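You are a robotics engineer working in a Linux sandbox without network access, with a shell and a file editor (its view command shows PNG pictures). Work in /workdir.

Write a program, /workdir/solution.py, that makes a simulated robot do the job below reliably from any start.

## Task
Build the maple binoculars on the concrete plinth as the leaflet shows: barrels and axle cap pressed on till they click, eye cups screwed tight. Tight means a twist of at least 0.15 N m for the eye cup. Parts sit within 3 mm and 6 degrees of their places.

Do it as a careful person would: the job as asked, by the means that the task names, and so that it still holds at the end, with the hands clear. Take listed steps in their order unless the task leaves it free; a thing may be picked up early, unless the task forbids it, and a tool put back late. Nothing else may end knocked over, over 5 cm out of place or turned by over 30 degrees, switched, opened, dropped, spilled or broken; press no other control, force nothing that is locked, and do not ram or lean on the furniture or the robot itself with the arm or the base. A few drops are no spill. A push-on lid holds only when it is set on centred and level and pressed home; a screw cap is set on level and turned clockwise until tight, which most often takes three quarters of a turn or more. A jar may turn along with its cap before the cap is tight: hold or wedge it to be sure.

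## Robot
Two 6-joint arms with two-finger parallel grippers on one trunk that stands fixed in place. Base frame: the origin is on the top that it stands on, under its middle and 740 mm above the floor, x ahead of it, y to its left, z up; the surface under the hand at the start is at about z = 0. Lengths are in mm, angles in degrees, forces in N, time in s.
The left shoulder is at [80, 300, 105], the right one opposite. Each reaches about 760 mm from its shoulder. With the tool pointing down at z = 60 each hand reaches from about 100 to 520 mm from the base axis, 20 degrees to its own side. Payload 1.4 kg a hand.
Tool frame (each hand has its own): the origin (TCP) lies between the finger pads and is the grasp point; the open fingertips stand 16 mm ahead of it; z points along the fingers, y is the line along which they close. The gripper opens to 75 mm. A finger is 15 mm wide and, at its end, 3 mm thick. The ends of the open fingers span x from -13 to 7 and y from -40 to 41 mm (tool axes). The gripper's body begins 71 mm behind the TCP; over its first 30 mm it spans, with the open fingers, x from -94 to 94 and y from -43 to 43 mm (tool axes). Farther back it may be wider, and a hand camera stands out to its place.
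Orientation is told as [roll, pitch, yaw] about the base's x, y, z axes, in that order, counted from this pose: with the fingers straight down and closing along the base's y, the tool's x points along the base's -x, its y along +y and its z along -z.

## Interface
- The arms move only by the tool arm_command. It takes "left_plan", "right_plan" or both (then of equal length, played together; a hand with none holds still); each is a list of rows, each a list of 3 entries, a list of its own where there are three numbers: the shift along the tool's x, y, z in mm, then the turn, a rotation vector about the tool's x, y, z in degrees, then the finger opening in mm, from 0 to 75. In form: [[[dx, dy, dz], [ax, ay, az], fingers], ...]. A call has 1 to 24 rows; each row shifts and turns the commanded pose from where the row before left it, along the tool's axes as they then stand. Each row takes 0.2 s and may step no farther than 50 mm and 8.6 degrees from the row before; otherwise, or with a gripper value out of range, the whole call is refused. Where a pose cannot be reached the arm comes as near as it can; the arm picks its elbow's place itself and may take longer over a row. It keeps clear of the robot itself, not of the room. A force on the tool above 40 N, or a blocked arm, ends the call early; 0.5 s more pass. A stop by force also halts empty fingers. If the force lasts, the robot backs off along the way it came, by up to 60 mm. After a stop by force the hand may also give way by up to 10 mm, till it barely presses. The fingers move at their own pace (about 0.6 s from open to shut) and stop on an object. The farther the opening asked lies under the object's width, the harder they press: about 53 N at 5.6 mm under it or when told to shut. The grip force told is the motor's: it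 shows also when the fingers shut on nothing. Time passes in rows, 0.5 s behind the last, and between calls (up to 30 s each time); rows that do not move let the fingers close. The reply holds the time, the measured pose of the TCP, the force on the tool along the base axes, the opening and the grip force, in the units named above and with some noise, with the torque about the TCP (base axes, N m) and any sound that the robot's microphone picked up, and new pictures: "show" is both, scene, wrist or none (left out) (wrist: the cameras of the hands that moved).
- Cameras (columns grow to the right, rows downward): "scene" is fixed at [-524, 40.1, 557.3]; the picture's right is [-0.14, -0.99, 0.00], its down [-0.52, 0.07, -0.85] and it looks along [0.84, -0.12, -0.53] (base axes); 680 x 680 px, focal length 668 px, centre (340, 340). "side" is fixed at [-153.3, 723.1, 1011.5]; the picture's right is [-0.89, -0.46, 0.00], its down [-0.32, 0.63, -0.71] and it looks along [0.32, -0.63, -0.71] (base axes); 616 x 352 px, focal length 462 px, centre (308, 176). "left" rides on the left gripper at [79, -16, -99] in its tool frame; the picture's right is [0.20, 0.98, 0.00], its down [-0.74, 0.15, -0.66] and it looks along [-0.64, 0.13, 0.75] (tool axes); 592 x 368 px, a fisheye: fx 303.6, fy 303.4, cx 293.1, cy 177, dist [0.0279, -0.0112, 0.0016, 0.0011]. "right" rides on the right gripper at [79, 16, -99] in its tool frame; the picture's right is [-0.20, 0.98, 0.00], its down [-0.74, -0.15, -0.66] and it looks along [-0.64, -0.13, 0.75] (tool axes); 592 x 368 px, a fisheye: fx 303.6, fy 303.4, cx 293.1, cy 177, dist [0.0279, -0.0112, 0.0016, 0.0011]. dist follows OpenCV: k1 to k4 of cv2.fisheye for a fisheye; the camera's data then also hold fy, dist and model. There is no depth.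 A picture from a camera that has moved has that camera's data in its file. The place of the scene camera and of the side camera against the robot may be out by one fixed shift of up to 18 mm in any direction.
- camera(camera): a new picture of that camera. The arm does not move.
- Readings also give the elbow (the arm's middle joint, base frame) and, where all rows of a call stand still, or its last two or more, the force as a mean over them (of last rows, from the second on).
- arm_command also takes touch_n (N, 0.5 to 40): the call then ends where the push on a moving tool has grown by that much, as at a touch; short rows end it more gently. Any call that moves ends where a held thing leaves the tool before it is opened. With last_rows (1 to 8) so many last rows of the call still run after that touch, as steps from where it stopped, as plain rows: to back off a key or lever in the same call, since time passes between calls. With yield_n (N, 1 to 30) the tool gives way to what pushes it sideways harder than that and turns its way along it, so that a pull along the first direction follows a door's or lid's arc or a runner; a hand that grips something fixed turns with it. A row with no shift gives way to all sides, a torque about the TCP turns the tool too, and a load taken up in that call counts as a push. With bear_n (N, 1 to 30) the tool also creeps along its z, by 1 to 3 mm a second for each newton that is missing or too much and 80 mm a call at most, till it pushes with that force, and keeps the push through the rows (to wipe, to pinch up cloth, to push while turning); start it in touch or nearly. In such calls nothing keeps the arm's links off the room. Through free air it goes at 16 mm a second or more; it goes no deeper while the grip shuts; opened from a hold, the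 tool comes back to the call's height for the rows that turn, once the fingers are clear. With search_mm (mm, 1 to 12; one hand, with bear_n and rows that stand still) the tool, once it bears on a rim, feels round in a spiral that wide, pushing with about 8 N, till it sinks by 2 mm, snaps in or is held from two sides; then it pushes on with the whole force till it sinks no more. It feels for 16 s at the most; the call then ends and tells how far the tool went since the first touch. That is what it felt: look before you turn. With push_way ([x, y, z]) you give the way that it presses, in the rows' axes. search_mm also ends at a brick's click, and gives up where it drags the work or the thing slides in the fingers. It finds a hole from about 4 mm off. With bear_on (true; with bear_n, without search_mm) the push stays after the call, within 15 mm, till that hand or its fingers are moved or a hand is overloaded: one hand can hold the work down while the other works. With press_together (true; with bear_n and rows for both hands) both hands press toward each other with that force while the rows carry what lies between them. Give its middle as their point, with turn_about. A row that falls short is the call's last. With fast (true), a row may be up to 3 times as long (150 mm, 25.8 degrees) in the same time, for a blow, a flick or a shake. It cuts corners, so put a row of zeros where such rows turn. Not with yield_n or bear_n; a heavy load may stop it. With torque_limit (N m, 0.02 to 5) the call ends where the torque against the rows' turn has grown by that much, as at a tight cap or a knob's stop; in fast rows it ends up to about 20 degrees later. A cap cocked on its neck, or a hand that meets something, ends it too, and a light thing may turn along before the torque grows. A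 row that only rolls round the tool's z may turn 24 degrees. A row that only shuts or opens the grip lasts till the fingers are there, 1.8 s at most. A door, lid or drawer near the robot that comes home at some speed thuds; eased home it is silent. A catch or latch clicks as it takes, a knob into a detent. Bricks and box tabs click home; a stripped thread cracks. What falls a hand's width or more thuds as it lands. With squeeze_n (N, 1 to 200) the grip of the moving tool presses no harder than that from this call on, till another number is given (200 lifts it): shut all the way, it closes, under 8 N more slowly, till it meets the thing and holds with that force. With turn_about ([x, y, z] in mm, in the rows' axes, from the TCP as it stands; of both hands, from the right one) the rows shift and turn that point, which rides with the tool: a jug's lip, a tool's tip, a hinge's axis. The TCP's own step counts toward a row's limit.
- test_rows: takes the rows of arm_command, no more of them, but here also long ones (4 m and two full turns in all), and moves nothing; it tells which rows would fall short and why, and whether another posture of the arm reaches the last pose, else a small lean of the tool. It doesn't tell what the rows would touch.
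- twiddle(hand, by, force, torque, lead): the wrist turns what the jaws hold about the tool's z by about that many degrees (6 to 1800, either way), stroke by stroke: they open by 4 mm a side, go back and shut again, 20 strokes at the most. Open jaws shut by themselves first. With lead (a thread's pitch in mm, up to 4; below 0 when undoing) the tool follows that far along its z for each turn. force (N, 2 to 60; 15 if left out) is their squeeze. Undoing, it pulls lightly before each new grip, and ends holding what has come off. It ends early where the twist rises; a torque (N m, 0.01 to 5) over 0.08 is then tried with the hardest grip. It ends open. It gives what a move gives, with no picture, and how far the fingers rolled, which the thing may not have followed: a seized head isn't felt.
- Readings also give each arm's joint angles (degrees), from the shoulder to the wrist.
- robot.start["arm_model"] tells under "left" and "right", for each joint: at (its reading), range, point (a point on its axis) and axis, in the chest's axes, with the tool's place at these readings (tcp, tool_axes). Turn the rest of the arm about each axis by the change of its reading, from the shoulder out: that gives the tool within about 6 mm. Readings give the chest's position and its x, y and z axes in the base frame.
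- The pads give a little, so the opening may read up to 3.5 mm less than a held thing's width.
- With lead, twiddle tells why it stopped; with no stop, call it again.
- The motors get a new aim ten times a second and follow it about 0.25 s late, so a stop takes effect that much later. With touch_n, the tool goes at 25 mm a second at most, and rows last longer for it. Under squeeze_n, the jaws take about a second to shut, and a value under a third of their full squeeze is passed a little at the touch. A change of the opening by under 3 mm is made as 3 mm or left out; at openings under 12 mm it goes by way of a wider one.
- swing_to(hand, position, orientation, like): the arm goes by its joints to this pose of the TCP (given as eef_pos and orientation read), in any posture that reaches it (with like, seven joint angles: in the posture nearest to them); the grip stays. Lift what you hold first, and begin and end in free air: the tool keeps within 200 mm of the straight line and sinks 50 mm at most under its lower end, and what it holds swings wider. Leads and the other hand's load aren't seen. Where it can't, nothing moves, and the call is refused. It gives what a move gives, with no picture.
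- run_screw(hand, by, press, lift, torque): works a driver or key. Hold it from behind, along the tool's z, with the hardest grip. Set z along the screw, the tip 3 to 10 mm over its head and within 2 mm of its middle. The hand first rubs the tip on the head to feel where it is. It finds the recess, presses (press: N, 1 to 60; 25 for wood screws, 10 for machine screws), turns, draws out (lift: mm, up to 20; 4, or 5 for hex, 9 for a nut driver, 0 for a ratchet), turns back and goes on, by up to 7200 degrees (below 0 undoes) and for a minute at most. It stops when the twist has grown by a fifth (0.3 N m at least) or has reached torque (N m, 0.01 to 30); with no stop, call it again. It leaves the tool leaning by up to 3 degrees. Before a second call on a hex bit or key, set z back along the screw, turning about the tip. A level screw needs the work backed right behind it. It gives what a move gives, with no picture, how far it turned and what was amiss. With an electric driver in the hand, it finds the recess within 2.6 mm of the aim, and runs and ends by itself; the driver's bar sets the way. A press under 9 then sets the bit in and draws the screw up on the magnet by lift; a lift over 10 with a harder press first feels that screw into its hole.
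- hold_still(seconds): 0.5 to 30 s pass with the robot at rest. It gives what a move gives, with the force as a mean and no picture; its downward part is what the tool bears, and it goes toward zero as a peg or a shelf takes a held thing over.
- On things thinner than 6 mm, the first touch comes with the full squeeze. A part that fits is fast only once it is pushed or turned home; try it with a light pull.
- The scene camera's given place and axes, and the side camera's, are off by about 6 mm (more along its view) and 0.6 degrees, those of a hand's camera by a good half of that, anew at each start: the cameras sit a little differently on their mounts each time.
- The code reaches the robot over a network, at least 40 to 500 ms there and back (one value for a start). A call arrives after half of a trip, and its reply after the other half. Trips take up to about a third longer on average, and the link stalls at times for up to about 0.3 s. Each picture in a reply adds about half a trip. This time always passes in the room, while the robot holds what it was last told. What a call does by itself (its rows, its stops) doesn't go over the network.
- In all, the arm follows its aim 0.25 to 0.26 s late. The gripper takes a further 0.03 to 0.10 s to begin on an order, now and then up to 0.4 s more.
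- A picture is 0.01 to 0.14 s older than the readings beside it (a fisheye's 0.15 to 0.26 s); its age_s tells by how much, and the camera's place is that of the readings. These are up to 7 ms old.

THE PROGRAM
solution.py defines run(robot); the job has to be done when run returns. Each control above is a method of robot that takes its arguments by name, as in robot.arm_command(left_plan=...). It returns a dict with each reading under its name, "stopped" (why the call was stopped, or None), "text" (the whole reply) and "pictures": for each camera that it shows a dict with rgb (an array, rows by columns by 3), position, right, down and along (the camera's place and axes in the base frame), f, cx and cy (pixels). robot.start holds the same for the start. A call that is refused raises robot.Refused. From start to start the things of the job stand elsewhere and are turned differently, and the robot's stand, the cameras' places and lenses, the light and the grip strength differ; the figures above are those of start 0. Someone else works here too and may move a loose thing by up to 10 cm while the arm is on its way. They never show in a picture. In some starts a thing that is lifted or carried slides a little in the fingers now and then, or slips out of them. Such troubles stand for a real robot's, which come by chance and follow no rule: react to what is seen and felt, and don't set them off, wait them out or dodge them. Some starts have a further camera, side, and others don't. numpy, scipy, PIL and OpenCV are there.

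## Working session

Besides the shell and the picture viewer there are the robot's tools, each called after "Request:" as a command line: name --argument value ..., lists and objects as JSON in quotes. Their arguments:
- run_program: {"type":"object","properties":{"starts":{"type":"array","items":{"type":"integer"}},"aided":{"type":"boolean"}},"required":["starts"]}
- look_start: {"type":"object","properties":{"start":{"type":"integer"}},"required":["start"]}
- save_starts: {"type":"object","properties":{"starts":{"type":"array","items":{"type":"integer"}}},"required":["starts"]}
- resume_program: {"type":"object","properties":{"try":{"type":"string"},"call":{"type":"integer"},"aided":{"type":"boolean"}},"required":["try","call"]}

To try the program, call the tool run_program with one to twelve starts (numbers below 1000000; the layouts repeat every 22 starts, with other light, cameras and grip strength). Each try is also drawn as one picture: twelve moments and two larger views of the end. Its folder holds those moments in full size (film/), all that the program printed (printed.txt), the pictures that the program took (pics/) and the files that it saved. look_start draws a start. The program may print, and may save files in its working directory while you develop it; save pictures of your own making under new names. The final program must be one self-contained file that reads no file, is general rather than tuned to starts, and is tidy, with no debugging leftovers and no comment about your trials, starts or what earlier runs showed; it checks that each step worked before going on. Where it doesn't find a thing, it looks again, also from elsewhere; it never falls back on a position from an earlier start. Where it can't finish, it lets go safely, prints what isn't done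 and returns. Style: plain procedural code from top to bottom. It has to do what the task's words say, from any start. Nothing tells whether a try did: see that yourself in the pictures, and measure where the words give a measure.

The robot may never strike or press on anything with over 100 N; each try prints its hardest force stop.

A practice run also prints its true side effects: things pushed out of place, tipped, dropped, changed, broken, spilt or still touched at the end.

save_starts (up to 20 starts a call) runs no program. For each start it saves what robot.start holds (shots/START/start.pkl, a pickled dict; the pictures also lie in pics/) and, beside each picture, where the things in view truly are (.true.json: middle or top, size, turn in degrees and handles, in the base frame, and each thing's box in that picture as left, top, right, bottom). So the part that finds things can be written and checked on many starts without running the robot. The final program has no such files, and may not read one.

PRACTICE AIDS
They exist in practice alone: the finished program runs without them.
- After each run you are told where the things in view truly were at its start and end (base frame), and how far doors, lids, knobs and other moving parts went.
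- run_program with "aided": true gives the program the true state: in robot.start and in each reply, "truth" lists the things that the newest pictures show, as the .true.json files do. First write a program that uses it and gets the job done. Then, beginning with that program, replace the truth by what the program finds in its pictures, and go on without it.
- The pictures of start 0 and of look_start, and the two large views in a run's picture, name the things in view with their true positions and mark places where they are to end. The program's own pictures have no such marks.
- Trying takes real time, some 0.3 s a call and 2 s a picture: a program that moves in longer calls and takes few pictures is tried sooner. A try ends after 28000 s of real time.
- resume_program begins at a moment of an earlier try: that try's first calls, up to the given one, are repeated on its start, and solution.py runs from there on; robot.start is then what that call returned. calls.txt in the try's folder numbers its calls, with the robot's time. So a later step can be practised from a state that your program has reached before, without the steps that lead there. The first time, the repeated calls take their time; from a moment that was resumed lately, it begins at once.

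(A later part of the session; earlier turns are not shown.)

```bash
cd /workdir; cat src/8_build.py
```

```text
# ---------------------------------------------------------------- the leaflet

def leaflet_steps(base):
    """The steps in their order. Sides count from the plinth's label: -1 is left, 1 is right.

    A part goes over or into its guides (a step, and x and z of the guide's top) till it lies on its bed.
    """
    steps = []

    def step(name, guides, bed, level, side=0):
        steps.append(Record(name=name, guides=guides, bed=bed, level=level, side=side, number=len(steps),
                            meant=None, part=None, done=False))
        return steps[-1]

    sides = (-1, 1)
    hoods = {side: step("lens hood", [(base, side * BARREL_X, 32)], base, 22) for side in sides}
    for side in sides:
        step("lens", [(hoods[side], 0, 33)], hoods[side], 25.7)
    pegs = {side: (step("barrel", [(hoods[side], 0, 33)], hoods[side], 25.7), 0, 75) for side in sides}
    bridge = step("bridge", [pegs[-1], pegs[1]], pegs[-1][0], 52)
    pins = {side: (step("prism housing", [pegs[side]], bridge, 10, side), 20, 78) for side in sides}
    yoke = step("yoke", [pins[-1], pins[1]], pins[-1][0], 32)
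    focus = step("focus ring", [(bridge, 0, 74)], yoke, 11)
    dioptre = step("dioptre ring", [pins[1]], yoke, 11)
    step("axle cap", [(bridge, 0, 74)], focus, 13)
    left = step("long eyepiece", [pins[-1]], yoke, 11)
    right = step("short eyepiece", [pins[1]], dioptre, 12)
    step("eye cup", [pins[-1]], left, 26)
    step("eye cup", [pins[1]], right, 14)
    return steps


def standing(step):
    return step.part.pose if step.part else seat(step)[0]


def seat(step):
    """Where a step's part belongs, as the parts under it now stand, and how far above that it meets its guides."""
    tops = np.array([apply(standing(guide), np.array([x, 0, z])) for guide, x, z in step.guides])
    bed = standing(step.bed)
    facing = heading(tops[1] - tops[0]) if len(tops) > 1 else heading(bed[:, 0]) + 180 * (step.side > 0)
    level = (bed @ [*apply(inv(bed), tops.mean(0))[:2], step.level, 1])[2]
    return shift(*tops.mean(0)[:2], level) @ turn(2, facing), tops[:, 2].max() - level


DROP = {"lens": 3}  # let go this far above the seat, as the fingers cannot follow
THREAD = {"eye cup": 3.7}  # rests this far above the seat till it is screwed down
PRESSED = ("barrel", "axle cap")
HOVER = 4.5
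CHAMFERS = 1.2  # how far a part goes down over its guides' top before it has to fit
SWAY = [0.3, 0.3, 0.02, 0.05, 0.05, 0.1]  # how a guide may move from one picture to the next
PLAY = 0.8  # between a part and its guide
ENTERED = 1.8  # a part that has gone this far below the top of its guides is on them
LEDGES = 14  # and so much farther down it has passed all that it can catch on


def grip_for(step, part, pose):
    """The best way to take a part from this pose straight to its seat, once the steps before are done; or None."""
    if lies(pose):
        return None
    before = [other for other in job.steps[:step.number] if not other.part]
    gone = [other for other in job.parts if not other.built and other.name in {s.name for s in before} - {step.name}]
    job.planned = [fixture(SHAPES[other.name], seat(other)[0]) for other in before]
    place, depth = seat(step)
    goals = shift(z=DROP.get(part.name, 0)) @ place @ spins(part.form, 20)
    ways = holds(part, pose, gone)
    for way in ways:
        way.cost += np.maximum(way.tilts - 30, 0) / 3  # the flatter the hand, the less its camera tells of rims
    grip = best_grip(part, ways, goals, depth + 3, gone)
    job.planned = []
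    return grip


# ---------------------------------------------------------------- moving a part to where it can be taken

def spots(part, arms):
    """Free places on the table for a part, the handiest for these arms first."""
    room = free_room(part) - part.form.size * 0.75
    radii = [norm(CELLS - arm.base[:3, 3], axis=1) for arm in job.arms.values()]
    mover = np.min([norm(CELLS - arm.base[:3, 3], axis=1) for arm in arms], 0)
    plinth = job.base.part
    builder = radii[np.argmin([norm(plinth.pose[:3, 3] - arm.base[:3, 3]) for arm in job.arms.values()])]
    cost = 150 / np.clip(room, 1, 60) + ((mover - 340) / 150) ** 2 + ((builder - 320) / 150) ** 2
    cost += 3 * np.exp(-distance_to(plinth.form.layers, apply(inv(plinth.pose), CELLS)) / 60)
    cost[(room < 15) | (CELLS[:, 0] < 20)] = np.inf
    while np.isfinite(cost.min()):
        spot = CELLS[cost.argmin()]
        cost[norm(CELLS - spot, axis=1) < 35] = np.inf
        yield spot


def set_downs(part, spot, pose):
    """The poses in which a part that is taken from a pose may be let go to stand on a spot. From lying, it may lean."""
    if lies(pose):
        return np.vstack([shift(*spot) @ turn(2, ALL_ROUND[::2]) @ tipped(part.form, lean, heading(-pose[2])) for lean in (0, 14, 28)])
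    return shift(*spot) @ turn(2, job.random.uniform(0, 360, 1) if part.form.period else ALL_ROUND)


def best_move(step, part):
    """The grip that moves a part, standing it up if it lies, to where it is easily taken to its seat; or None."""
    def standing_on(spot):
        grip = best_grip(part, ways, set_downs(part, spot, part.pose), 10)
        return grip, grip and grip_for(step, part, at_rest(part.form, grip.goal))

    def lying_on(spot):
        lying = shift(*-part.pose[:2, 3]) @ part.pose
        if on_head(part.pose):  # tipped this far, it falls on its side
            lying = np.vstack([tipped(part.form, angle, 0) @ spins(part.form, 15) for angle in (94, 106)])
        grip = best_grip(part, ways, shift(*spot) @ turn(2, job.random.uniform(0, 360, 1)) @ lying, 10)
        rest = at_rest(part.form, grip.goal) if grip else None
        return grip, grip and best_grip(part, holds(part, rest), set_downs(part, spot, rest), 10)

    ways, options = holds(part, part.pose), []
    if not ways:
        return None
    for attempt in [standing_on] * (not on_head(part.pose)) + [lying_on] * lies(part.pose):
        for spot in itertools.islice(spots(part, [way.arm for way in ways]), 24):
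            grip, onward = attempt(spot)
            if onward:
                grip.cost, grip.onward_cost = grip.cost + onward.cost, onward.cost
                options.append(grip)
            if len(options) == 4:
                break
        if options:
            break
    return cheapest(options)


def tracks(part, middle):
    """Shifts along the table that take a part into easier reach or freer room, each with its gain, the best first."""
    shifts = np.vstack([turn(2, ALL_ROUND)[:, :3, 0] * length for length in (35, 65)])
    places = middle + np.linspace(0, 1, 5)[:, None, None] * shifts
    cells = np.round((places - CELLS[0]) / CELL).astype(int)
    room = free_room(part).reshape(MAP_SHAPE)[cells[..., 0], cells[..., 1]] - 0.75 * part.form.size
    radius = np.min([norm(places - arm.base[:3, 3], axis=-1) for arm in job.arms.values()], 0)
    cost = np.maximum(np.abs(radius - 380) - 120, 0) / 2 - np.minimum(room, 40) / 4
    gains = cost[0] - cost[-1] - np.maximum(np.minimum(room[0], 5) - room.min(0), 0)
    return [(gains[i], shifts[i]) for i in np.argsort(-gains) if gains[i] > 4]


# How far behind a part's edge and how far below its top the fingertips may go to push it, and the cost of that.
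HOOKS = np.array([(7, -1, 10), (11, 1, 6), (16, 3, 2), (16, 7, 0)])


def hook_behind(arm, part, edge, track):
    """The easiest pose of the shut fingers behind a point of a part's upper edge, to draw it along a track."""
    hooks, tilts, rolls = grid(range(len(HOOKS)), (0, 20, 35, 48, 54, 58, 61), (-105, -90, 0, 90, 105)).T
    behind, below, cost = HOOKS[hooks.astype(int)].T
    tools = pointing(heading(edge - arm.base[:3, 3]), tilts) @ turn(2, rolls)
    behind = behind + 6 * np.abs(tools[:, :3, 0] @ unit(track))
    tools[:, :3, 3] = edge - np.outer(behind, unit(track)) - np.outer(below, UP)
    tools = tools @ shift(z=-6) @ inv(PINCH)
    cost = np.where(room_to(arm, part.form, inv(part.pose) @ tools, 0) > 0, cost + 27 + tilts / 15 + wariness(tools), np.inf)
    for share in (0, 0.5, 1):
        fine = np.isfinite(cost)
        cost[fine] += hand_cost(arm, shift(*share * track) @ tools[fine], 0, ignore=[part]) / 2
    return Record(part=part, arm=arm, tool=inv(part.pose) @ tools[cost.argmin()], track=track, cost=cost.min())


def best_push(part):
    """The best way to push a part to where it is easier to grip; or None."""
    body = apply(part.pose, np.vstack(part.form.body))
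    middle = np.r_[body[:, :2].mean(0), min(body[:, 2].max(), 50)]
    sides, options = ConvexHull(body[:, :2]).equations, []
    for gain, track in tracks(part, middle):
        if options and cheapest(options).cost < 30 - gain:
            break
        way = unit(track)
        facing = np.maximum(-sides[:, :2] @ way[:2], 0.01)
        for aside in (0, -0.3, 0.3) if part.form.period else (0,):
            point = middle + aside * part.form.size * np.cross(UP, way)
            depths = -(sides[:, :2] @ point[:2] + sides[:, 2]) / facing
            for arm in job.arms.values() if depths.min() > 0 and facing[depths.argmin()] > 0.75 else []:
                push = hook_behind(arm, part, point - depths.min() * way, track)
                push.cost += 10 * abs(aside) + 20 * (1 - facing[depths.argmin()]) - gain
                options += [push] if np.isfinite(push.cost) else []
    return cheapest(options)


def push_along(push):
    """Hooks the shut fingers behind a part and draws it along the table. It has to be looked for afterwards."""
    arm, part = push.arm, push.part
    job.tried.append(part.pose @ push.tool)

    def over(height):
        return shift(z=height) @ part.pose @ push.tool @ PINCH

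    take_over(arm)
    arm.opening = 0.0
    travel(arm, way_to(arm, over(8))[0])
    sight(arm, part)
    free_move(arm, way_to(arm, over(8)))
    sight(arm, part)
    drive(arm, straight(arm, over(8)))
    settle(arm, PINCH, over(8), weighing(np.eye(4), [2, 2, 3, 3, 3, 4]), 3)
    down = straight(arm, over(0), 2)
    path = np.vstack([down, down[-1:], down[-1:], glide(arm, down[-1], PINCH, shift(*push.track + 12 * unit(push.track)) @ over(0), 4)])
    forces = np.clip(np.arange(len(path)) - len(down) + 1, 0, 2)
    command(arm, [aim + strain_for(arm, joints, force) for aim, joints, force in zip(leading(arm, path)[0], path, forces)])
    lose(part, part.pose[:3, 3] + push.track)
    leave(arm)


CRAMPED = 26  # a way to carry or push a part that costs more than this is likely to fail


def easing(step, part, ignore=None):
    """The best way to carry a part to a better place, else to push it, were a neighbour not there; or None."""
    parts = job.parts
    job.parts = [other for other in parts if other is not ignore]
    try:
        move = best_move(step, part)
        return move if move and move.cost < CRAMPED else cheapest([move, best_push(part)])
    finally:
        job.parts = parts


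def move_nearer(step, part):
    """Moves a part that cannot be taken straight to its seat, or first a part that is in its way. Tells whether it could."""
    move = easing(step, part)
    for other in sorted(job.parts, key=lambda other: norm((other.pose - part.pose)[:3, 3]))[1:4]:
        later = [later for later in job.steps if later.name == other.name and not later.part]
        if later and not other.built and (not move or move.part is part and move.cost > CRAMPED):
            freed = easing(step, part, other)
            if freed and (not move or freed.cost < move.cost - 8):
                move = best_move(later[0], other) or move
    if move and "track" in vars(move):
        push_along(move)
    elif move:
        pick(move)
        put_down(move.arm)
    return bool(move)


def set_aside(arm):
    """Puts the held part back on the table: standing on a handy spot, else where it was taken, else leaning or lying.

    While another thing is missing, only the place where it was taken is known to be free.
    """
    part = held_by(arm)
    way = Record(arm=arm, tools=inv(in_hand(part))[None], cost=np.zeros(1), width=part.width)
    places = list(itertools.islice(spots(part, [arm]), 24))
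    choices = [shift(*spot) @ turn(2, ALL_ROUND) for spot in places]
    if norm(touch_down(part.form, part.taken_from) - part.taken_from) < 5:
        choices.insert(0 if lacking() else len(choices), part.taken_from[None])
    leaning = [np.array([tipped(part.form, lean, side) for side in ALL_ROUND[::2]]) for lean in (12, 25)]
    for poses, spot in itertools.product(leaning + [rest @ spins(part.form, 30) for rest in part.form.fallen], places):
        choices.append(np.vstack([shift(*spot) @ turn(2, yaw) @ poses for yaw in ALL_ROUND[::2]]))
    for poses in choices:
        grip = best_grip(part, [way], poses, 10)
        if grip:
            part.planned = grip.goal @ grip.tool
            return put_down(arm)
    raise Trouble(f"there is no place to put the {part.name} down")


# ---------------------------------------------------------------- putting a part on

def best_spin(arm, step):
    """How to turn the held part about its axis so that the hand has the most room at the seat."""
    part = held_by(arm)
    (place, depth), options = seat(step), spins(part.form, 10)
    tools = shift(z=DROP.get(part.name, 0)) @ place @ options @ inv(in_hand(part))
    cost = hand_cost(arm, tools, part.width + 10, depth + 3)
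    planned = np.array([norm(rotvec(tool @ inv(part.planned))) for tool in tools])
    return options[np.argmin(np.minimum(cost, 50) + planned / 30)]


def off_seat(part, step):
    """How a part stands against its seat: x, y and z in the seat's axes, and its turn about the vertical."""
    pose = inv(seat(step)[0]) @ world_pose(part)
    return np.r_[pose[:3, 3], wrap(heading(pose[:, 0]), part.form.period) if part.form.period else 0]


def by_seat(step, spin, offset):
    """The pose that stands against the seat by such an offset."""
    return seat(step)[0] @ shift(*offset[:3]) @ turn(2, offset[3]) @ spin


def level_out(arm, goal):
    """Takes the held part to a pose, minding its slant more than its place."""
    part = held_by(arm)
    free_move(arm, straight(arm, goal))
    settle(arm, in_hand(part), goal, weighing(np.eye(4), [1.5, 1.5, 2, 0.7, 0.7, 1 if part.form.period else 6]))
    part.least_slant = slant(world_pose(part))


def check_plinth(view):
    """The bare plinth is a loose thing, too. It has to show plainly where it is thought to be."""
    plinth = job.base.part
    if plinth.number not in view.seen or view.seen[plinth.number].share < 0.7:
        lose(plinth, plinth.pose[:3, 3])
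        raise Trouble("the plinth is not where it was")


def bring_over(arm, step):
    """Carries the held part to just above its guides. Gives its turn about its axis."""
    part, spin = held_by(arm), best_spin(arm, step)

    def over(height):
        return by_seat(step, spin, [0, 0, seat(step)[1] + height, 0])

    travel(arm, way_to(arm, over(HOVER))[0])
    check_hold(arm)
    free_move(arm, way_to(arm, over(HOVER)))
    view = check_hold(arm)
    if step.number == 0:
        check_plinth(view)
    level_out(arm, over(HOVER))
    return spin


def shoulder_sweep(arm, point):
    """How the shoulder shifts and turns the hand at this point for each mm that it raises it."""
    sweep = jacobian(chain(true_base(arm), posture(arm)), point)[:, 1]
    return sweep / sweep[2]


def dip(arm, distance):
    """Lowers the held part by the shoulder alone, which stirs no other joint."""
    start = posture(arm)
    rate = jacobian(chain(true_base(arm), start), world_pose(held_by(arm))[:3, 3])[2, 1]
    drive(arm, np.linspace(start, start - np.eye(6)[1] * distance / rate, 4)[1:])


def line_up(arm, step, spin, offset):
    """Holds the part so that a dip takes it through this offset. Gives the offset that it will truly pass."""
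    part = held_by(arm)
    tolerances = [0.25, 0.25, 1.5, 3, 3, {0: 8, 180: 0.3, 360: 0.8}[part.form.period]]
    for attempt in range(9):
        for guide, _, _ in step.guides:
            add_doubt(guide.part, SWAY)
        check_hold(arm)
        entry = by_seat(step, spin, offset)
        sweep = shoulder_sweep(arm, entry[:3, 3])
        weights = weighing(np.eye(4), tolerances) @ (np.eye(6) - np.outer(sweep * [1, 1, 0, 1, 1, 1], np.eye(6)[2]))
        goal = nudge(entry, sweep * (HOVER + CHAMFERS))
        miss = gap(world_pose(part), goal)
        if norm(weights @ miss) < 1.2 + 0.1 * attempt or attempt > 1 and norm(miss[:2]) > 5:
            break
        if slant(world_pose(part)) > part.least_slant + 3:
            level_out(arm, shift(z=3) @ goal)
        else:
            settle(arm, in_hand(part), goal, weights * 0.8, 2)
    now = off_seat(part, step)
    return now - (now[2] - offset[2]) * np.r_[sweep[:3] @ seat(step)[0][:3, :3], 0]


def strain_for(arm, joints, force):
    """How far the commands have to lead the joints for the hand to bear down with this force."""
    poses = chain(true_base(arm), joints)
    return -force * jacobian(poses, (poses[6] @ lead_point(arm))[:3, 3])[2] / DEG / 1000 / STIFFNESS


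def press(arm, forces):
    """Presses the held part straight down with each force in turn, unless it slides off. Tells whether it has clicked."""
    joints, start, job.heard = posture(arm), world_pose(held_by(arm)), ""
    rest = rest_aim(arm, joints) + friction(arm, joints) * (JOINTS == 1)
    for low, high in zip((0,) + forces, forces):
        command(arm, [rest + strain_for(arm, joints, force) for force in np.linspace(low, high, 5)[1:]])
        if job.heard or arm.aim is None or norm(gap(start, world_pose(held_by(arm)))[:2]) > 4:
            break
    relax(arm)
    return "snap" in job.heard or "click" in job.heard


def slide_home(arm, step, spin, offset):
    """Lowers the part down its guides. Tells whether it is on them at all.

    Where it stops short it is jiggled. Off a ledge, such as a pin's shoulder or the axle's top, it is lifted for that.
    """
    part, goal = held_by(arm), DROP.get(step.name, 0) + THREAD.get(step.name, 0)
    mouth, aim, stops = seat(step)[1] - ENTERED, np.array(offset), 0
    while stops < 9:
        height = off_seat(part, step)[2]
        aim[2] = max(goal - 2, height - (14 if height > mouth - LEDGES else 40))
        drive(arm, straight(arm, by_seat(step, spin, aim), 3))
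        before, height = height, off_seat(part, step)[2]
        if height < min(goal + 1.3 + 0.35 * stops, mouth):
            return True
        if height < min(aim[2] + 3, before - 5):
            continue
        aim = offset + job.random.normal(size=4) * [1, 1, 0, 1.5] * (stops > 0)
        stops += 1
        if height > goal + 6:
            aim[2] = height + 4
            drive(arm, straight(arm, by_seat(step, spin, aim), 2))
            check_hold(arm)
            settle(arm, in_hand(part), by_seat(step, spin, aim), weighing(np.eye(4), [0.5, 0.5, 1.5, 2, 2, 4]), 4)
    if off_seat(part, step)[2] < mouth - 2:
        raise Trouble(f"the {part.name} sticks on its way down")
    return False


def engage(arm, step, spin):
    """Tries the held part on its guides till it slides down them, or clicks home.

    A picture leaves the part's place in doubt, most of all along the line of sight. That doubt is kept as a cloud
    of possible errors, which each blocked try thins out by where and how high it was blocked.
    """
    part = held_by(arm)
    (place, depth), gripped = seat(step), part.pose
    sight_line = unit(place[:3, 3] + depth * UP - (tool_pose(arm) @ mount(arm))[:3, 3]) @ place[:3, :3]
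    errors = job.random.normal(size=(2000, 4)) * [0.35, 0.35, 0.7, 0.3]
    errors[::3] *= [3.5, 3.5, 1.5, 2.5]
    errors += np.outer(job.random.standard_t(4, 2000), np.r_[sight_line, 0])
    belief = np.ones(len(errors))
    span = part.form.layers[0].x1 * (len(step.guides) > 1)

    def fits(offsets):
        miss = offsets[..., None, :] + errors
        return 1 / (1 + (np.hypot(miss[..., 0], np.abs(miss[..., 1]) + span * DEG * np.abs(miss[..., 3])) / PLAY) ** 6)

    def height():
        return off_seat(part, step)[2] - depth

    for _ in range(12):
        options = -errors[job.random.choice(len(errors), 150, p=belief / belief.sum())] * [1, 1, 0, span > 0]
        wanted = options[np.argmax(fits(options) @ belief)] + [0, 0, depth - CHAMFERS, 0]
        offset = line_up(arm, step, spin, wanted)
        if step.name in PRESSED and norm(gap(gripped, part.pose)[:3]) > 2:
            raise Trouble(f"the {part.name} has slid in the fingers")
        if step.name in PRESSED and norm((offset - wanted)[:2]) > 1:
            continue
        dip(arm, max(height(), 0) + 5)
        blocked_at = height()
        if step.name in PRESSED:
            if press(arm, (10, 17, 23, 29, 35)):
                return
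        else:
            if height() > -3:
                press(arm, (4,))
            if min(blocked_at, height()) < -ENTERED and slide_home(arm, step, spin, wanted):
                return
        belief *= (1.04 - fits(offset)) * (0.1 + np.exp(-0.5 * (blocked_at + errors[:, 2]) ** 2))
        dip(arm, min(height(), 0) - HOVER - 1.5)
    raise Trouble(f"the {part.name} does not go on")


SETTLING = [0.7, 0.7, 1, 0.7, 0.7, 1.5]  # how a part may come to rest on its guides


def resting(step):
    return shift(z=THREAD.get(step.name, 0)) @ seat(step)[0]


def find_on_guides(arm, step, part):
    """Looks at what height a part has come to rest on its guides. Tells how plainly its edges and colour show there."""
    def fit_at(height):
        part.pose = shift(z=height) @ resting(step)
        reset_doubt(part, np.multiply(SETTLING, 1.5))
        return try_part(view, part) or Record(share=0)

    part.built = True
    view = look(arm)
    part.built = False
    fit = view.seen.get(part.number)
    if not fit or fit.share < 0.7:
        fit = fit_at(max(np.arange(0, seat(step)[1] + 3, 3), key=lambda height: fit_at(height).share - 0.2 * (height > 0)))
        if fit.share > 0.5:
            use_fit(view, part, fit)
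    return min(fit.share, 4 * colour_share(view, part, seen_pose(view, part), part.form.colour))


def count_as_built(step, part):
    if off_seat(part, step)[2] > THREAD.get(step.name, 0) + 3 or slant(part.pose) > 5:
        raise Trouble(f"the {part.name} has stuck above its seat")
    part.built, step.part = True, part


def put_on(arm, step):
    part = held_by(arm)
    engage(arm, step, bring_over(arm, step))
    let_go(arm, resting(step), SETTLING)
    leave(arm)
    if find_on_guides(arm, step, part) < 0.2:
        lose(part, part.pose[:3, 3])
        raise Trouble(f"the {part.name} has not stayed on")
    count_as_built(step, part)


# ---------------------------------------------------------------- screwing

STROKE_STEP = 5  # degrees for a row
TIGHT = 0.5  # N m as read, of which up to 0.2 is the joints' friction


def turning_poses(part, yaws, tilt):
    """Tool poses round an upright part's axis."""
    return shift(*part.pose[:3, 3]) @ site_tools(SITES[part.name][0], np.asarray(yaws), tilt)


def best_stroke(part):
    """The arm, tilt and yaws, in clockwise order, of the longest easy turn about a part's axis."""
    yaws, options = np.arange(540, -180, -STROKE_STEP), []
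    for arm, tilt in itertools.product(job.arms.values(), range(10, 40, 5)):
        cost = hand_cost(arm, turning_poses(part, yaws[:len(yaws) // 2], tilt), SITES[part.name][0].width + 12, ignore=[part])
        for count in (7, 11, 15, 19):
            worst = np.lib.stride_tricks.sliding_window_view(np.tile(cost, 2), count).max(1)
            first = worst.argmin()
            options.append(Record(arm=arm, tilt=tilt, yaws=yaws[first:first + count],
                                  cost=worst[first] + 100 / count + tilt / 5 + (arm is not job.working)))
    if not np.isfinite(cheapest(options).cost):
        raise Trouble(f"there is no room to turn the {part.name}")
    return cheapest(options)


def turn_through(arm, path):
    """Turns the gripped part, bearing down lightly, and row by row once it resists. Tells whether it is tight."""
    aims = [aim + strain_for(arm, joints, 4) for aim, joints in zip(leading(arm, path)[0], path)]
    command(arm, aims, torque_limit=0.15)
    twists = [0, 0]
    for aim in aims[norm(path - posture(arm), axis=1).argmin() + 1:] if arm.aim is None else []:
        twists.append(command(arm, [aim, aim])[arm.name + "_wrist_torque"][2])
        if arm.aim is None:
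            set_fingers(arm, 45)
            raise Trouble(f"the {arm.name} arm was stopped as it turned")
        if twists[-1] > TIGHT or min(twists[-3:]) > 0.7 * TIGHT:
            return True
    return False


def untwist(arm, part):
    """Turns a tight part back a little. That takes no torque: what it sits on returns to the middle of its play."""
    axis = shift(*part.pose[:3, 3])
    drive(arm, straight(arm, axis @ turn(2, 5) @ inv(axis) @ tool_pose(arm) @ PINCH))


def screw_tight(step):
    """Turns a step's part clockwise, stroke by stroke, till it is tight on its seat."""
    part = step.part
    stroke = best_stroke(part)
    arm, width = stroke.arm, SITES[part.name][0].width

    def postures():
        return solve(true_base(arm), turning_poses(part, stroke.yaws, stroke.tilt))

    def start():
        return turning_poses(part, stroke.yaws[0], stroke.tilt) @ PINCH

    take_over(arm)
    arm.opening = width + 12
    travel(arm, way_to(arm, start(), [part])[0])
    look(arm)
    free_move(arm, way_to(arm, start(), [part]))
    view = look(arm)
    if part.number not in view.seen and colour_share(view, part, seen_pose(view, part), part.form.colour) < 0.3:
        step.part = None
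        lose(part, part.pose[:3, 3])
        raise Trouble(f"the {part.name} has fallen off")
    free_move(arm, straight(arm, start()))
    for _ in range(60):
        add_doubt(part, [0.3, 0.3, 0.4, 0.1, 0.1, 0])
        look(arm)
        settle(arm, PINCH, start(), weighing(turn(2, stroke.yaws[0]), [1, 0.7, 1.2, 1.5, 1.5, 4]))
        set_fingers(arm, 0)
        gripped = width - 6 < arm.width < width + 2
        tight = gripped and turn_through(arm, postures()[1:])
        if tight:
            untwist(arm, part)
        set_fingers(arm, width + 12)
        if not gripped:
            raise Trouble(f"the grip on the {part.name} has failed")
        if tight:
            break
        free_move(arm, postures()[norm(postures() - posture(arm), axis=1).argmin()::-1])
    leave(arm)
    look(arm)
    if not tight or off_seat(part, step)[2] > 2:
        raise Trouble(f"the {part.name} is not tight on its seat")
```

```bash
cd /workdir; cat dev/hooks.py; ls runs/043_start69/st | tr '\n' ' '; echo; ls runs/043_start73/st | tr '\n' ' '; cat /tmp/f.sh
```

```text
"""Development hooks: wraps functions of the solution's namespace for logging. Not part of the final program."""
import sys,pickle,time,json,os,traceback;sys.path.insert(0,'/workdir/dev')
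from dv import *
import types,builtins
class Budget(Exception): pass
class NS:
    def __init__(s,g): s.__dict__=g
def out(*a): print(*a,file=open('log.txt','a'))
class Proxy:
    def __init__(s,robot): s._r=robot;s.start=robot.start;s.n=0;s.pics=0;s.clock=robot.start.get('clock',0);s.last=robot.start;s.rgb=None;s.notes=[];s.truth=None
    def __getattr__(s,name):
        f=getattr(s._r,name)
        if name=='Refused': return f
        def call(**kw):
            s.n+=1
            try: r=f(**kw)
            except Exception as e: out('   #%d %s REFUSED %s'%(s.n,name,e));s.notes.append('#%d refused %s'%(s.n,str(e)[:80]));raise
            pickle.dump((s.n,name,kw,{k:v for k,v in r.items() if k!='pictures'}),open('log.pkl','ab'))
            if 'clock' in r: s.clock=r['clock'];s.last=r
            if name=='camera': s.pics+=1;s.pic=list(r['pictures'].values())[0];s.rgb=s.pic['rgb'];s.truth=r.get('truth')
            ex=[l for l in r['text'].split('\n') if l and not l.startswith(('left_','right_','clock','chest','right joints','left joints','picture','Picture','truth','stops so far'))]
            if name not in('camera',) and (ex or r['stopped']):
                t='#%d %s %s'%(s.n,r['stopped'] or '',' | '.join(ex)[:300]);out('   !!',t)
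                if ('leant' in t or r['stopped']) and 'torque grew' not in t: s.notes.append(t[:70])
            return r
        return call
SKIP=('robot','mishaps')
def install(g,robot,save=True,trace=()):
    S=NS(g);P=Proxy(robot);t0=time.time();H=types.SimpleNamespace(S=S,P=P,tag='',looks=0,verbose=True,out=out,depth=0)
    def say(*a): out('[%d]'%P.n+' '*H.depth,*a)
    H.say=say
    def snap(name):
        d={k:v for k,v in vars(S.job).items() if k not in SKIP}
        forms={id(v):k for k,v in list(S.SHAPES.items())+[(k,v) for k,v in g.items() if isinstance(v,types.SimpleNamespace) and hasattr(v,'layers')]}
        class Pk(pickle.Pickler):
            def persistent_id(s,o): return forms.get(id(o))
        os.makedirs('st',exist_ok=True);Pk(open(f'st/{P.n:04d}_{name}.pkl','wb')).dump((P.n,d))
    H.snap=snap
    def load(path):
        class Un(pickle.Unpickler):
            def persistent_load(s,k): return S.SHAPES.get(k) or g[k]
        n,d=Un(open(glob.glob('/workdir/runs/'+path+'*')[0],'rb')).load();vars(S.job).clear();vars(S.job).update(d);S.job.robot=P;P.n=n;S.job.mishaps=(S.Trouble,P.Refused,ValueError,IndexError,TypeError)
        for t in S.job.fixtures+S.job.leaflet: t.built=True
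        for t in S.job.steps: vars(t).setdefault('meant',None)
        if S.job.steps: vars(S.job).setdefault('base',S.job.steps[0].bed)
        for k,v in dict(tried=[],last_grip=np.eye(4),last_place=None,planned=[],heard='',missed=[]).items(): vars(S.job).setdefault(k,v)
        for a in S.job.arms.values():
            a.balls=S.hand_balls(a.mount[:3,3]);vars(a).setdefault('rows',99);vars(a.view).setdefault('doubted',{})
            if hasattr(a,'lead') and len(a.lead)==4: a.aim=None;del a.lead
            if not hasattr(a,'lead'): a.lead=S.LEAD_MEAN.copy();a.lead_doubt=np.diag(S.LEAD_SPREAD.ravel()**2);a.sent=None if a.aim is None else S.chain(a.base,a.aim)[6];a.kick=np.array([S.KICK,S.KICK])
    H.load=load
    def resume():
        def miss(p):
            run,name=p.split('/st/');r=[x[3] for x in log(run) if x[0]<=int(name[:4]) and 'right_joint angles' in x[3]][-1]
            return sum(np.abs(np.subtract(r[k],robot.start[k])).sum() for k in('right_joint angles','left_joint angles'))
        p=min(open('/workdir/dev/resume.txt').read().split(),key=miss);out('resumed',p,miss(p));load(p);S.take_readings(robot.start)
    H.resume=resume
    look=g['look']
    def look2(arm,*a,**k):
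        H.looks+=1
        if P.n>H.max_calls: raise Budget('dev calls')
        if save:
            pre=dict(arm=arm.name,strain=arm.strain,width=arm.width,errors={n:a_.error.copy() for n,a_ in S.job.arms.items()},doubt=S.job.doubt.astype(np.float32),call=P.n+1,
                     parts=[{**vars(p),'form':None,'holder':p.holder and p.holder.name} for p in S.job.parts],mounts={n:a_.mount for n,a_ in S.job.arms.items()})
        h=S.held_by(arm);hp=h and h.pose
        v=look(arm,*a,**k)
        if save:
            os.makedirs('ov',exist_ok=True);pre['pic']={k:x for k,x in P.pic.items() if k!='rgb'};pre['png']=cv2.imencode('.png',P.rgb)[1];pre['truth']=P.truth
            pickle.dump(pre,open('ov/%04d.pkl'%P.n,'wb'))
            im=overlay(S,v,P.rgb,1.5);cv2.putText(im,'%d %s %s'%(P.n,arm.name,H.tag),(3,14),0,.5,(0,255,255));cv2.imwrite('ov/%04d.jpg'%P.n,im,[1,90])
        t=''
        if h:
            M=np.kron(np.eye(2),S.mount(arm)[:3,:3]);t='HELD lost'
            if h.number in v.seen: t='HELD %d%% step %s'%(100*v.seen[h.number].share,M@v.seen[h.number].step)+(' SLID' if S.norm(S.gap(hp,h.pose))>1e-9 else '')
        if H.verbose: say('look',arm.name[0],len(S.job.parts),t,' '.join('%s%d:%.0f'%(q.name.split()[-1][:3],q.number,100*v.seen[q.number].share) for q in S.job.parts if q.number in v.seen and (q.built or q.number==0 or S.norm(v.seen[q.number].pose[:3,3])<200)))
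        return v
    g['look']=look2
    def parts():
        for q in sorted(S.job.parts,key=lambda q:q.name): w=S.world_pose(q);out('   ',q.number,q.name,w[:3,3],'slant %.1f'%S.slant(w),'yaw %.0f'%S.heading(w[:,2 if S.slant(w)>45 else 0]),'built'*q.built)
    H.parts=parts
    def wrap(name,before=None,after=None,snapshot=False):
        if name not in g: return
        f=g[name]
        def w(*a,**k):
            if snapshot: snap(name)
            if before: say(name,before(*a,**k))
            H.depth+=1
            try: r=f(*a,**k)
            finally: H.depth-=1
            if after: say(name,'->',after(r,*a,**k))
            return r
        g[name]=w
    H.wrap=wrap
    def rel(arm):
        p=S.held_by(arm);st=getattr(H,'step',None)
        if not p or not st: return ''
        pl,d=S.seat(st);e=S.gap(pl,S.world_pose(p));w=S.world_pose(p);A=cam_axes(arm,pl)
        return 'al/ac %s over-top %.1f over-seat %.1f tilt %s yaw %.1f F %s w %.1f'%(A@e[:2],e[2]-d,e[2],A@w[:2,2]/S.DEG,S.off_seat(p,st)[3],P.last[arm.name+'_force'],arm.width)
    def cam_axes(arm,pl):
        u=S.unit((pl-S.tool_pose(arm)@S.mount(arm))[:2,3]);return np.array([u,[-u[1],u[0]]])
    H.rel=rel
    def st(arm,step,*a,**k): H.step=step;H.tag=step.name;return step.name
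    def pk(grip):
        arm,part=grip.arm,grip.part;H.tag='pick '+part.name;H.step=None;T=part.pose@grip.tool
        return '%s %s%d at %s slant %.0f w %.0f cost %.1f tilt %.0f q %s -> %s slant %.0f q %s'%(arm.name,part.name,part.number,part.pose[:2,3].round(),S.slant(part.pose),grip.width,grip.cost,-np.arcsin(T[2,0])/S.DEG,S.solve(S.true_base(arm),T).round(),grip.goal[:3,3].round(),S.slant(grip.goal),S.solve(S.true_base(arm),grip.goal@grip.tool).round())
    wrap('pick',pk,lambda r,grip:'width %.1f in hand off plan %s'%(grip.arm.width,S.gap(S.inv(grip.tool),S.in_hand(grip.part))),True)
    wrap('move_nearer',lambda step,part:part.name,lambda r,step,part:'%s %s slant %.1f'%(r,part.pose[:3,3],S.slant(part.pose)),True)
    wrap('carry_out',lambda step:'=== %d %s cpu %.0f real %.0f'%(step.number,step.name,time.process_time(),time.time()-t0),lambda r,step:'PLACED %s %s slant %.1f'%(step.name,S.off_seat(step.part,step),S.slant(step.part.pose)) if r else '',True)
    wrap('push_along',lambda p:'%s %s'%(p.part.name,p.part.pose[:2,3]),lambda r,p:'F %s'%P.last[S.job.working.name+'_force'],True)
    H.push=lambda r:r and '%s cost %.0f tip %s track %s q %s tilt %.0f'%(r.arm.name,r.cost,((r.part.pose@r.tool@[.7,0,16,1])[:3]-r.part.pose[:3,3]).round(),r.track[:2].round(),S.solve(S.true_base(r.arm),r.part.pose@r.tool).round(),180-S.slant(r.part.pose@r.tool));wrap('best_push',None,lambda r,part:H.push(r));wrap('level_out',None,lambda r,arm,goal:rel(arm))
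    wrap('best_move',None,lambda r,step,part:r and 'cost %.1f onward %.1f'%(r.cost,r.onward_cost))
    f_anchor=g['anchor']
    def anchor(arm):
        q=arm.told.copy();st=arm.strain.copy();f_anchor(arm)
        if S.norm(arm.told-q)>.35: say('anchor moved',arm.told-q,'strain',st,'->',arm.strain)
    g['anchor']=anchor
    wrap('label_sign',None,lambda r,v:'%.1f'%r)
    wrap('screw_tight',lambda p:'',None,True);wrap('best_stroke',None,lambda r,p:'%s tilt %d yaws %s cost %.1f'%(r.arm.name,r.tilt,r.yaws[[0,-1]],r.cost))
    wrap('turn_through',None,lambda r,arm,p:'%s Tz %s w %.1f grip %s z %.2f'%(r,[x for n,x in H.tz if n>=P.n-H.since(arm)],arm.width,P.last[arm.name+'_grip_force'],[S.off_seat(s.part,s)[2] for s in S.job.steps if s.part][-1]))
    H.tz=[];f_cmd=g['command'];H.t0=0
    def command(arm,aims,*a,**k):
        if 'torque_limit' in k: H.tz=[]
        r=f_cmd(arm,aims,*a,**k);H.tz.append((P.n,r[arm.name+'_wrist_torque'][2]));return r
    g['command']=command;H.since=lambda arm:999
    wrap('find_on_guides',None,lambda r,arm,step,part:'%.2f %s'%(r,S.off_seat(part,step)));wrap('finish',lambda:'')
    wrap('search',lambda *a,**k:str(S.lacking()));wrap('set_aside',lambda a:'',None,True);wrap('survey',None,lambda r:(H.parts(),'')[1])
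    H.budget=10;H.max_calls=2000
    def print2(*a):
        say('PRINT',*a);builtins.print(P.n,*a)
        if isinstance(sys.exc_info()[1],(ValueError,IndexError,TypeError)): out(traceback.format_exc())
        if 'Trying again' in str(a[0]):
            H.budget-=1
            if H.budget==0: raise Budget('dev budget')
    g['print']=print2
    wrap('put_on',st,None,True)
    wrap('engage',st,lambda r,arm,*a,**k:rel(arm),True)
    wrap('line_up',None,lambda r,arm,step,spin,o:'PECK want %s got %s yaw %.2f %.2f'%(*[cam_axes(arm,S.seat(step)[0])@S.seat(step)[0][:2,:2]@x[:2] for x in(o,r)],o[3],r[3]))
    for n in('dip','slide_home','press'): wrap(n,None,lambda r,arm,*a,**k:rel(arm)+' %s'%(r or ''))
    f_settle=g['settle']
    def settle(arm,point,goal,weights,*a,**k):
        n=P.n;m0=S.gap(S.tool_pose(arm)@point,goal);r=f_settle(arm,point,goal,weights,*a,**k)
        say('settle %d steps'%(P.n-n),m0,'->',S.gap(S.tool_pose(arm)@point,goal),'%.1f'%r);return r
    g['settle']=settle
    f_inch=g['inch']
    def inch(arm,change,*a,**k):
        q=arm.read.copy();kk=arm.kick.copy();r=f_inch(arm,change,*a,**k)
        pickle.dump((P.n,H.tag,q,kk,change,arm.read-q,arm.lead.copy()),open('inch.pkl','ab'));return r
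    g['inch']=inch
    f_amend=g['amend']
    def amend(arm,now,goal,weights):
        q=arm.read.copy();f_amend(arm,now,goal,weights)
        if H.verbose>1: say('  amend',S.gap(now,goal),'%.1f'%S.norm(weights@S.gap(now,goal)),'dq',arm.read-q)
    g['amend']=amend;H.step=None
    def finish():
        builtins.print('calls',P.n,'looks',H.looks,'real %.0f cpu %.0f'%(time.time()-t0,time.process_time()),P.notes[:4])
    H.finish=finish
    return H
0043_move_nearer.pkl 0043_pick.pkl 0065_move_nearer.pkl 0065_pick.pkl 0090_move_nearer.pkl 0090_push_along.pkl 0107_carry_out.pkl 0107_pick.pkl 0118_put_on.pkl 0125_set_aside.pkl 0134_carry_out.pkl 0134_pick.pkl 0146_put_on.pkl 0152_engage.pkl 0165_carry_out.pkl 0165_pick.pkl 0176_put_on.pkl 0182_engage.pkl 0192_carry_out.pkl 0192_pick.pkl 0202_put_on.pkl 0208_engage.pkl 0220_carry_out.pkl 0220_pick.pkl 0233_put_on.pkl 0239_engage.pkl 0254_carry_out.pkl 0254_pick.pkl 0266_put_on.pkl 0274_engage.pkl 0292_carry_out.pkl 0292_pick.pkl 0303_put_on.pkl 0311_engage.pkl 0330_carry_out.pkl 0330_pick.pkl 0341_put_on.pkl 0348_engage.pkl 0365_carry_out.pkl 0365_pick.pkl 0375_put_on.pkl 0383_engage.pkl 0402_carry_out.pkl 0402_pick.pkl 0428_carry_out.pkl 0428_pick.pkl 0438_put_on.pkl 0447_engage.pkl 0459_carry_out.pkl 0459_move_nearer.pkl 0459_pick.pkl 0481_carry_out.pkl 0481_pick.pkl 0493_put_on.pkl 0509_engage.pkl 0550_set_aside.pkl 0560_carry_out.pkl 0560_pick.pkl 0572_put_on.pkl 0586_engage.pkl 0751_set_aside.pkl 0753_set_aside.pkl 0755_set_aside.pkl 0757_set_aside.pkl 0759_set_aside.pkl 0761_set_aside.pkl 0763_set_aside.pkl 0766_set_aside.pkl 0768_set_aside.pkl 0770_set_aside.pkl 0772_set_aside.pkl 0774_set_aside.pkl 0776_end.pkl 0776_set_aside.pkl 
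0040_move_nearer.pkl 0040_pick.pkl 0067_move_nearer.pkl 0067_pick.pkl 0090_move_nearer.pkl 0090_pick.pkl 0114_carry_out.pkl 0114_pick.pkl 0128_put_on.pkl 0135_set_aside.pkl 0148_carry_out.pkl 0148_pick.pkl 0162_put_on.pkl 0168_engage.pkl 0183_carry_out.pkl 0183_pick.pkl 0191_carry_out.pkl 0191_pick.pkl 0203_put_on.pkl 0210_engage.pkl 0229_carry_out.pkl 0229_pick.pkl 0241_put_on.pkl 0248_engage.pkl 0260_carry_out.pkl 0260_pick.pkl 0271_put_on.pkl 0281_engage.pkl 0290_carry_out.pkl 0290_pick.pkl 0305_put_on.pkl 0315_engage.pkl 0326_carry_out.pkl 0326_pick.pkl 0341_carry_out.pkl 0341_pick.pkl 0351_put_on.pkl 0360_engage.pkl 0372_carry_out.pkl 0372_pick.pkl 0382_put_on.pkl 0389_engage.pkl 0412_carry_out.pkl 0412_pick.pkl 0422_put_on.pkl 0429_engage.pkl 0438_carry_out.pkl 0438_pick.pkl 0463_carry_out.pkl 0463_pick.pkl 0475_put_on.pkl 0482_engage.pkl 0494_carry_out.pkl 0494_pick.pkl 0504_put_on.pkl 0510_engage.pkl 0521_carry_out.pkl 0521_pick.pkl 0535_put_on.pkl 0541_engage.pkl 0559_carry_out.pkl 0559_pick.pkl 0570_put_on.pkl 0580_engage.pkl 0590_carry_out.pkl 0590_pick.pkl 0616_carry_out.pkl 0616_pick.pkl 0632_put_on.pkl 0638_engage.pkl 0653_carry_out.pkl 0653_pick.pkl 0663_put_on.pkl 0670_engage.pkl 0698_set_aside.pkl 0708_carry_out.pkl 0708_pick.pkl 0720_put_on.pkl 0727_engage.pkl 0760_carry_out.pkl 0760_pick.pkl 0782_carry_out.pkl 0782_pick.pkl 0795_put_on.pkl 0803_engage.pkl 0815_carry_out.pkl 0815_pick.pkl 0825_put_on.pkl 0831_engage.pkl 0851_screw_tight.pkl 0976_carry_out.pkl 0976_pick.pkl 0985_put_on.pkl 0991_engage.pkl 1006_screw_tight.pkl 1125_end.pkl grep -v "stops so far" /workdir/runs/$1/log.txt | awk -F'[][]' -v a=$2 -v b=$3 '/^\[/{n=$2} n>=a && n<=b' | cut -c1-${4:-200}
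```

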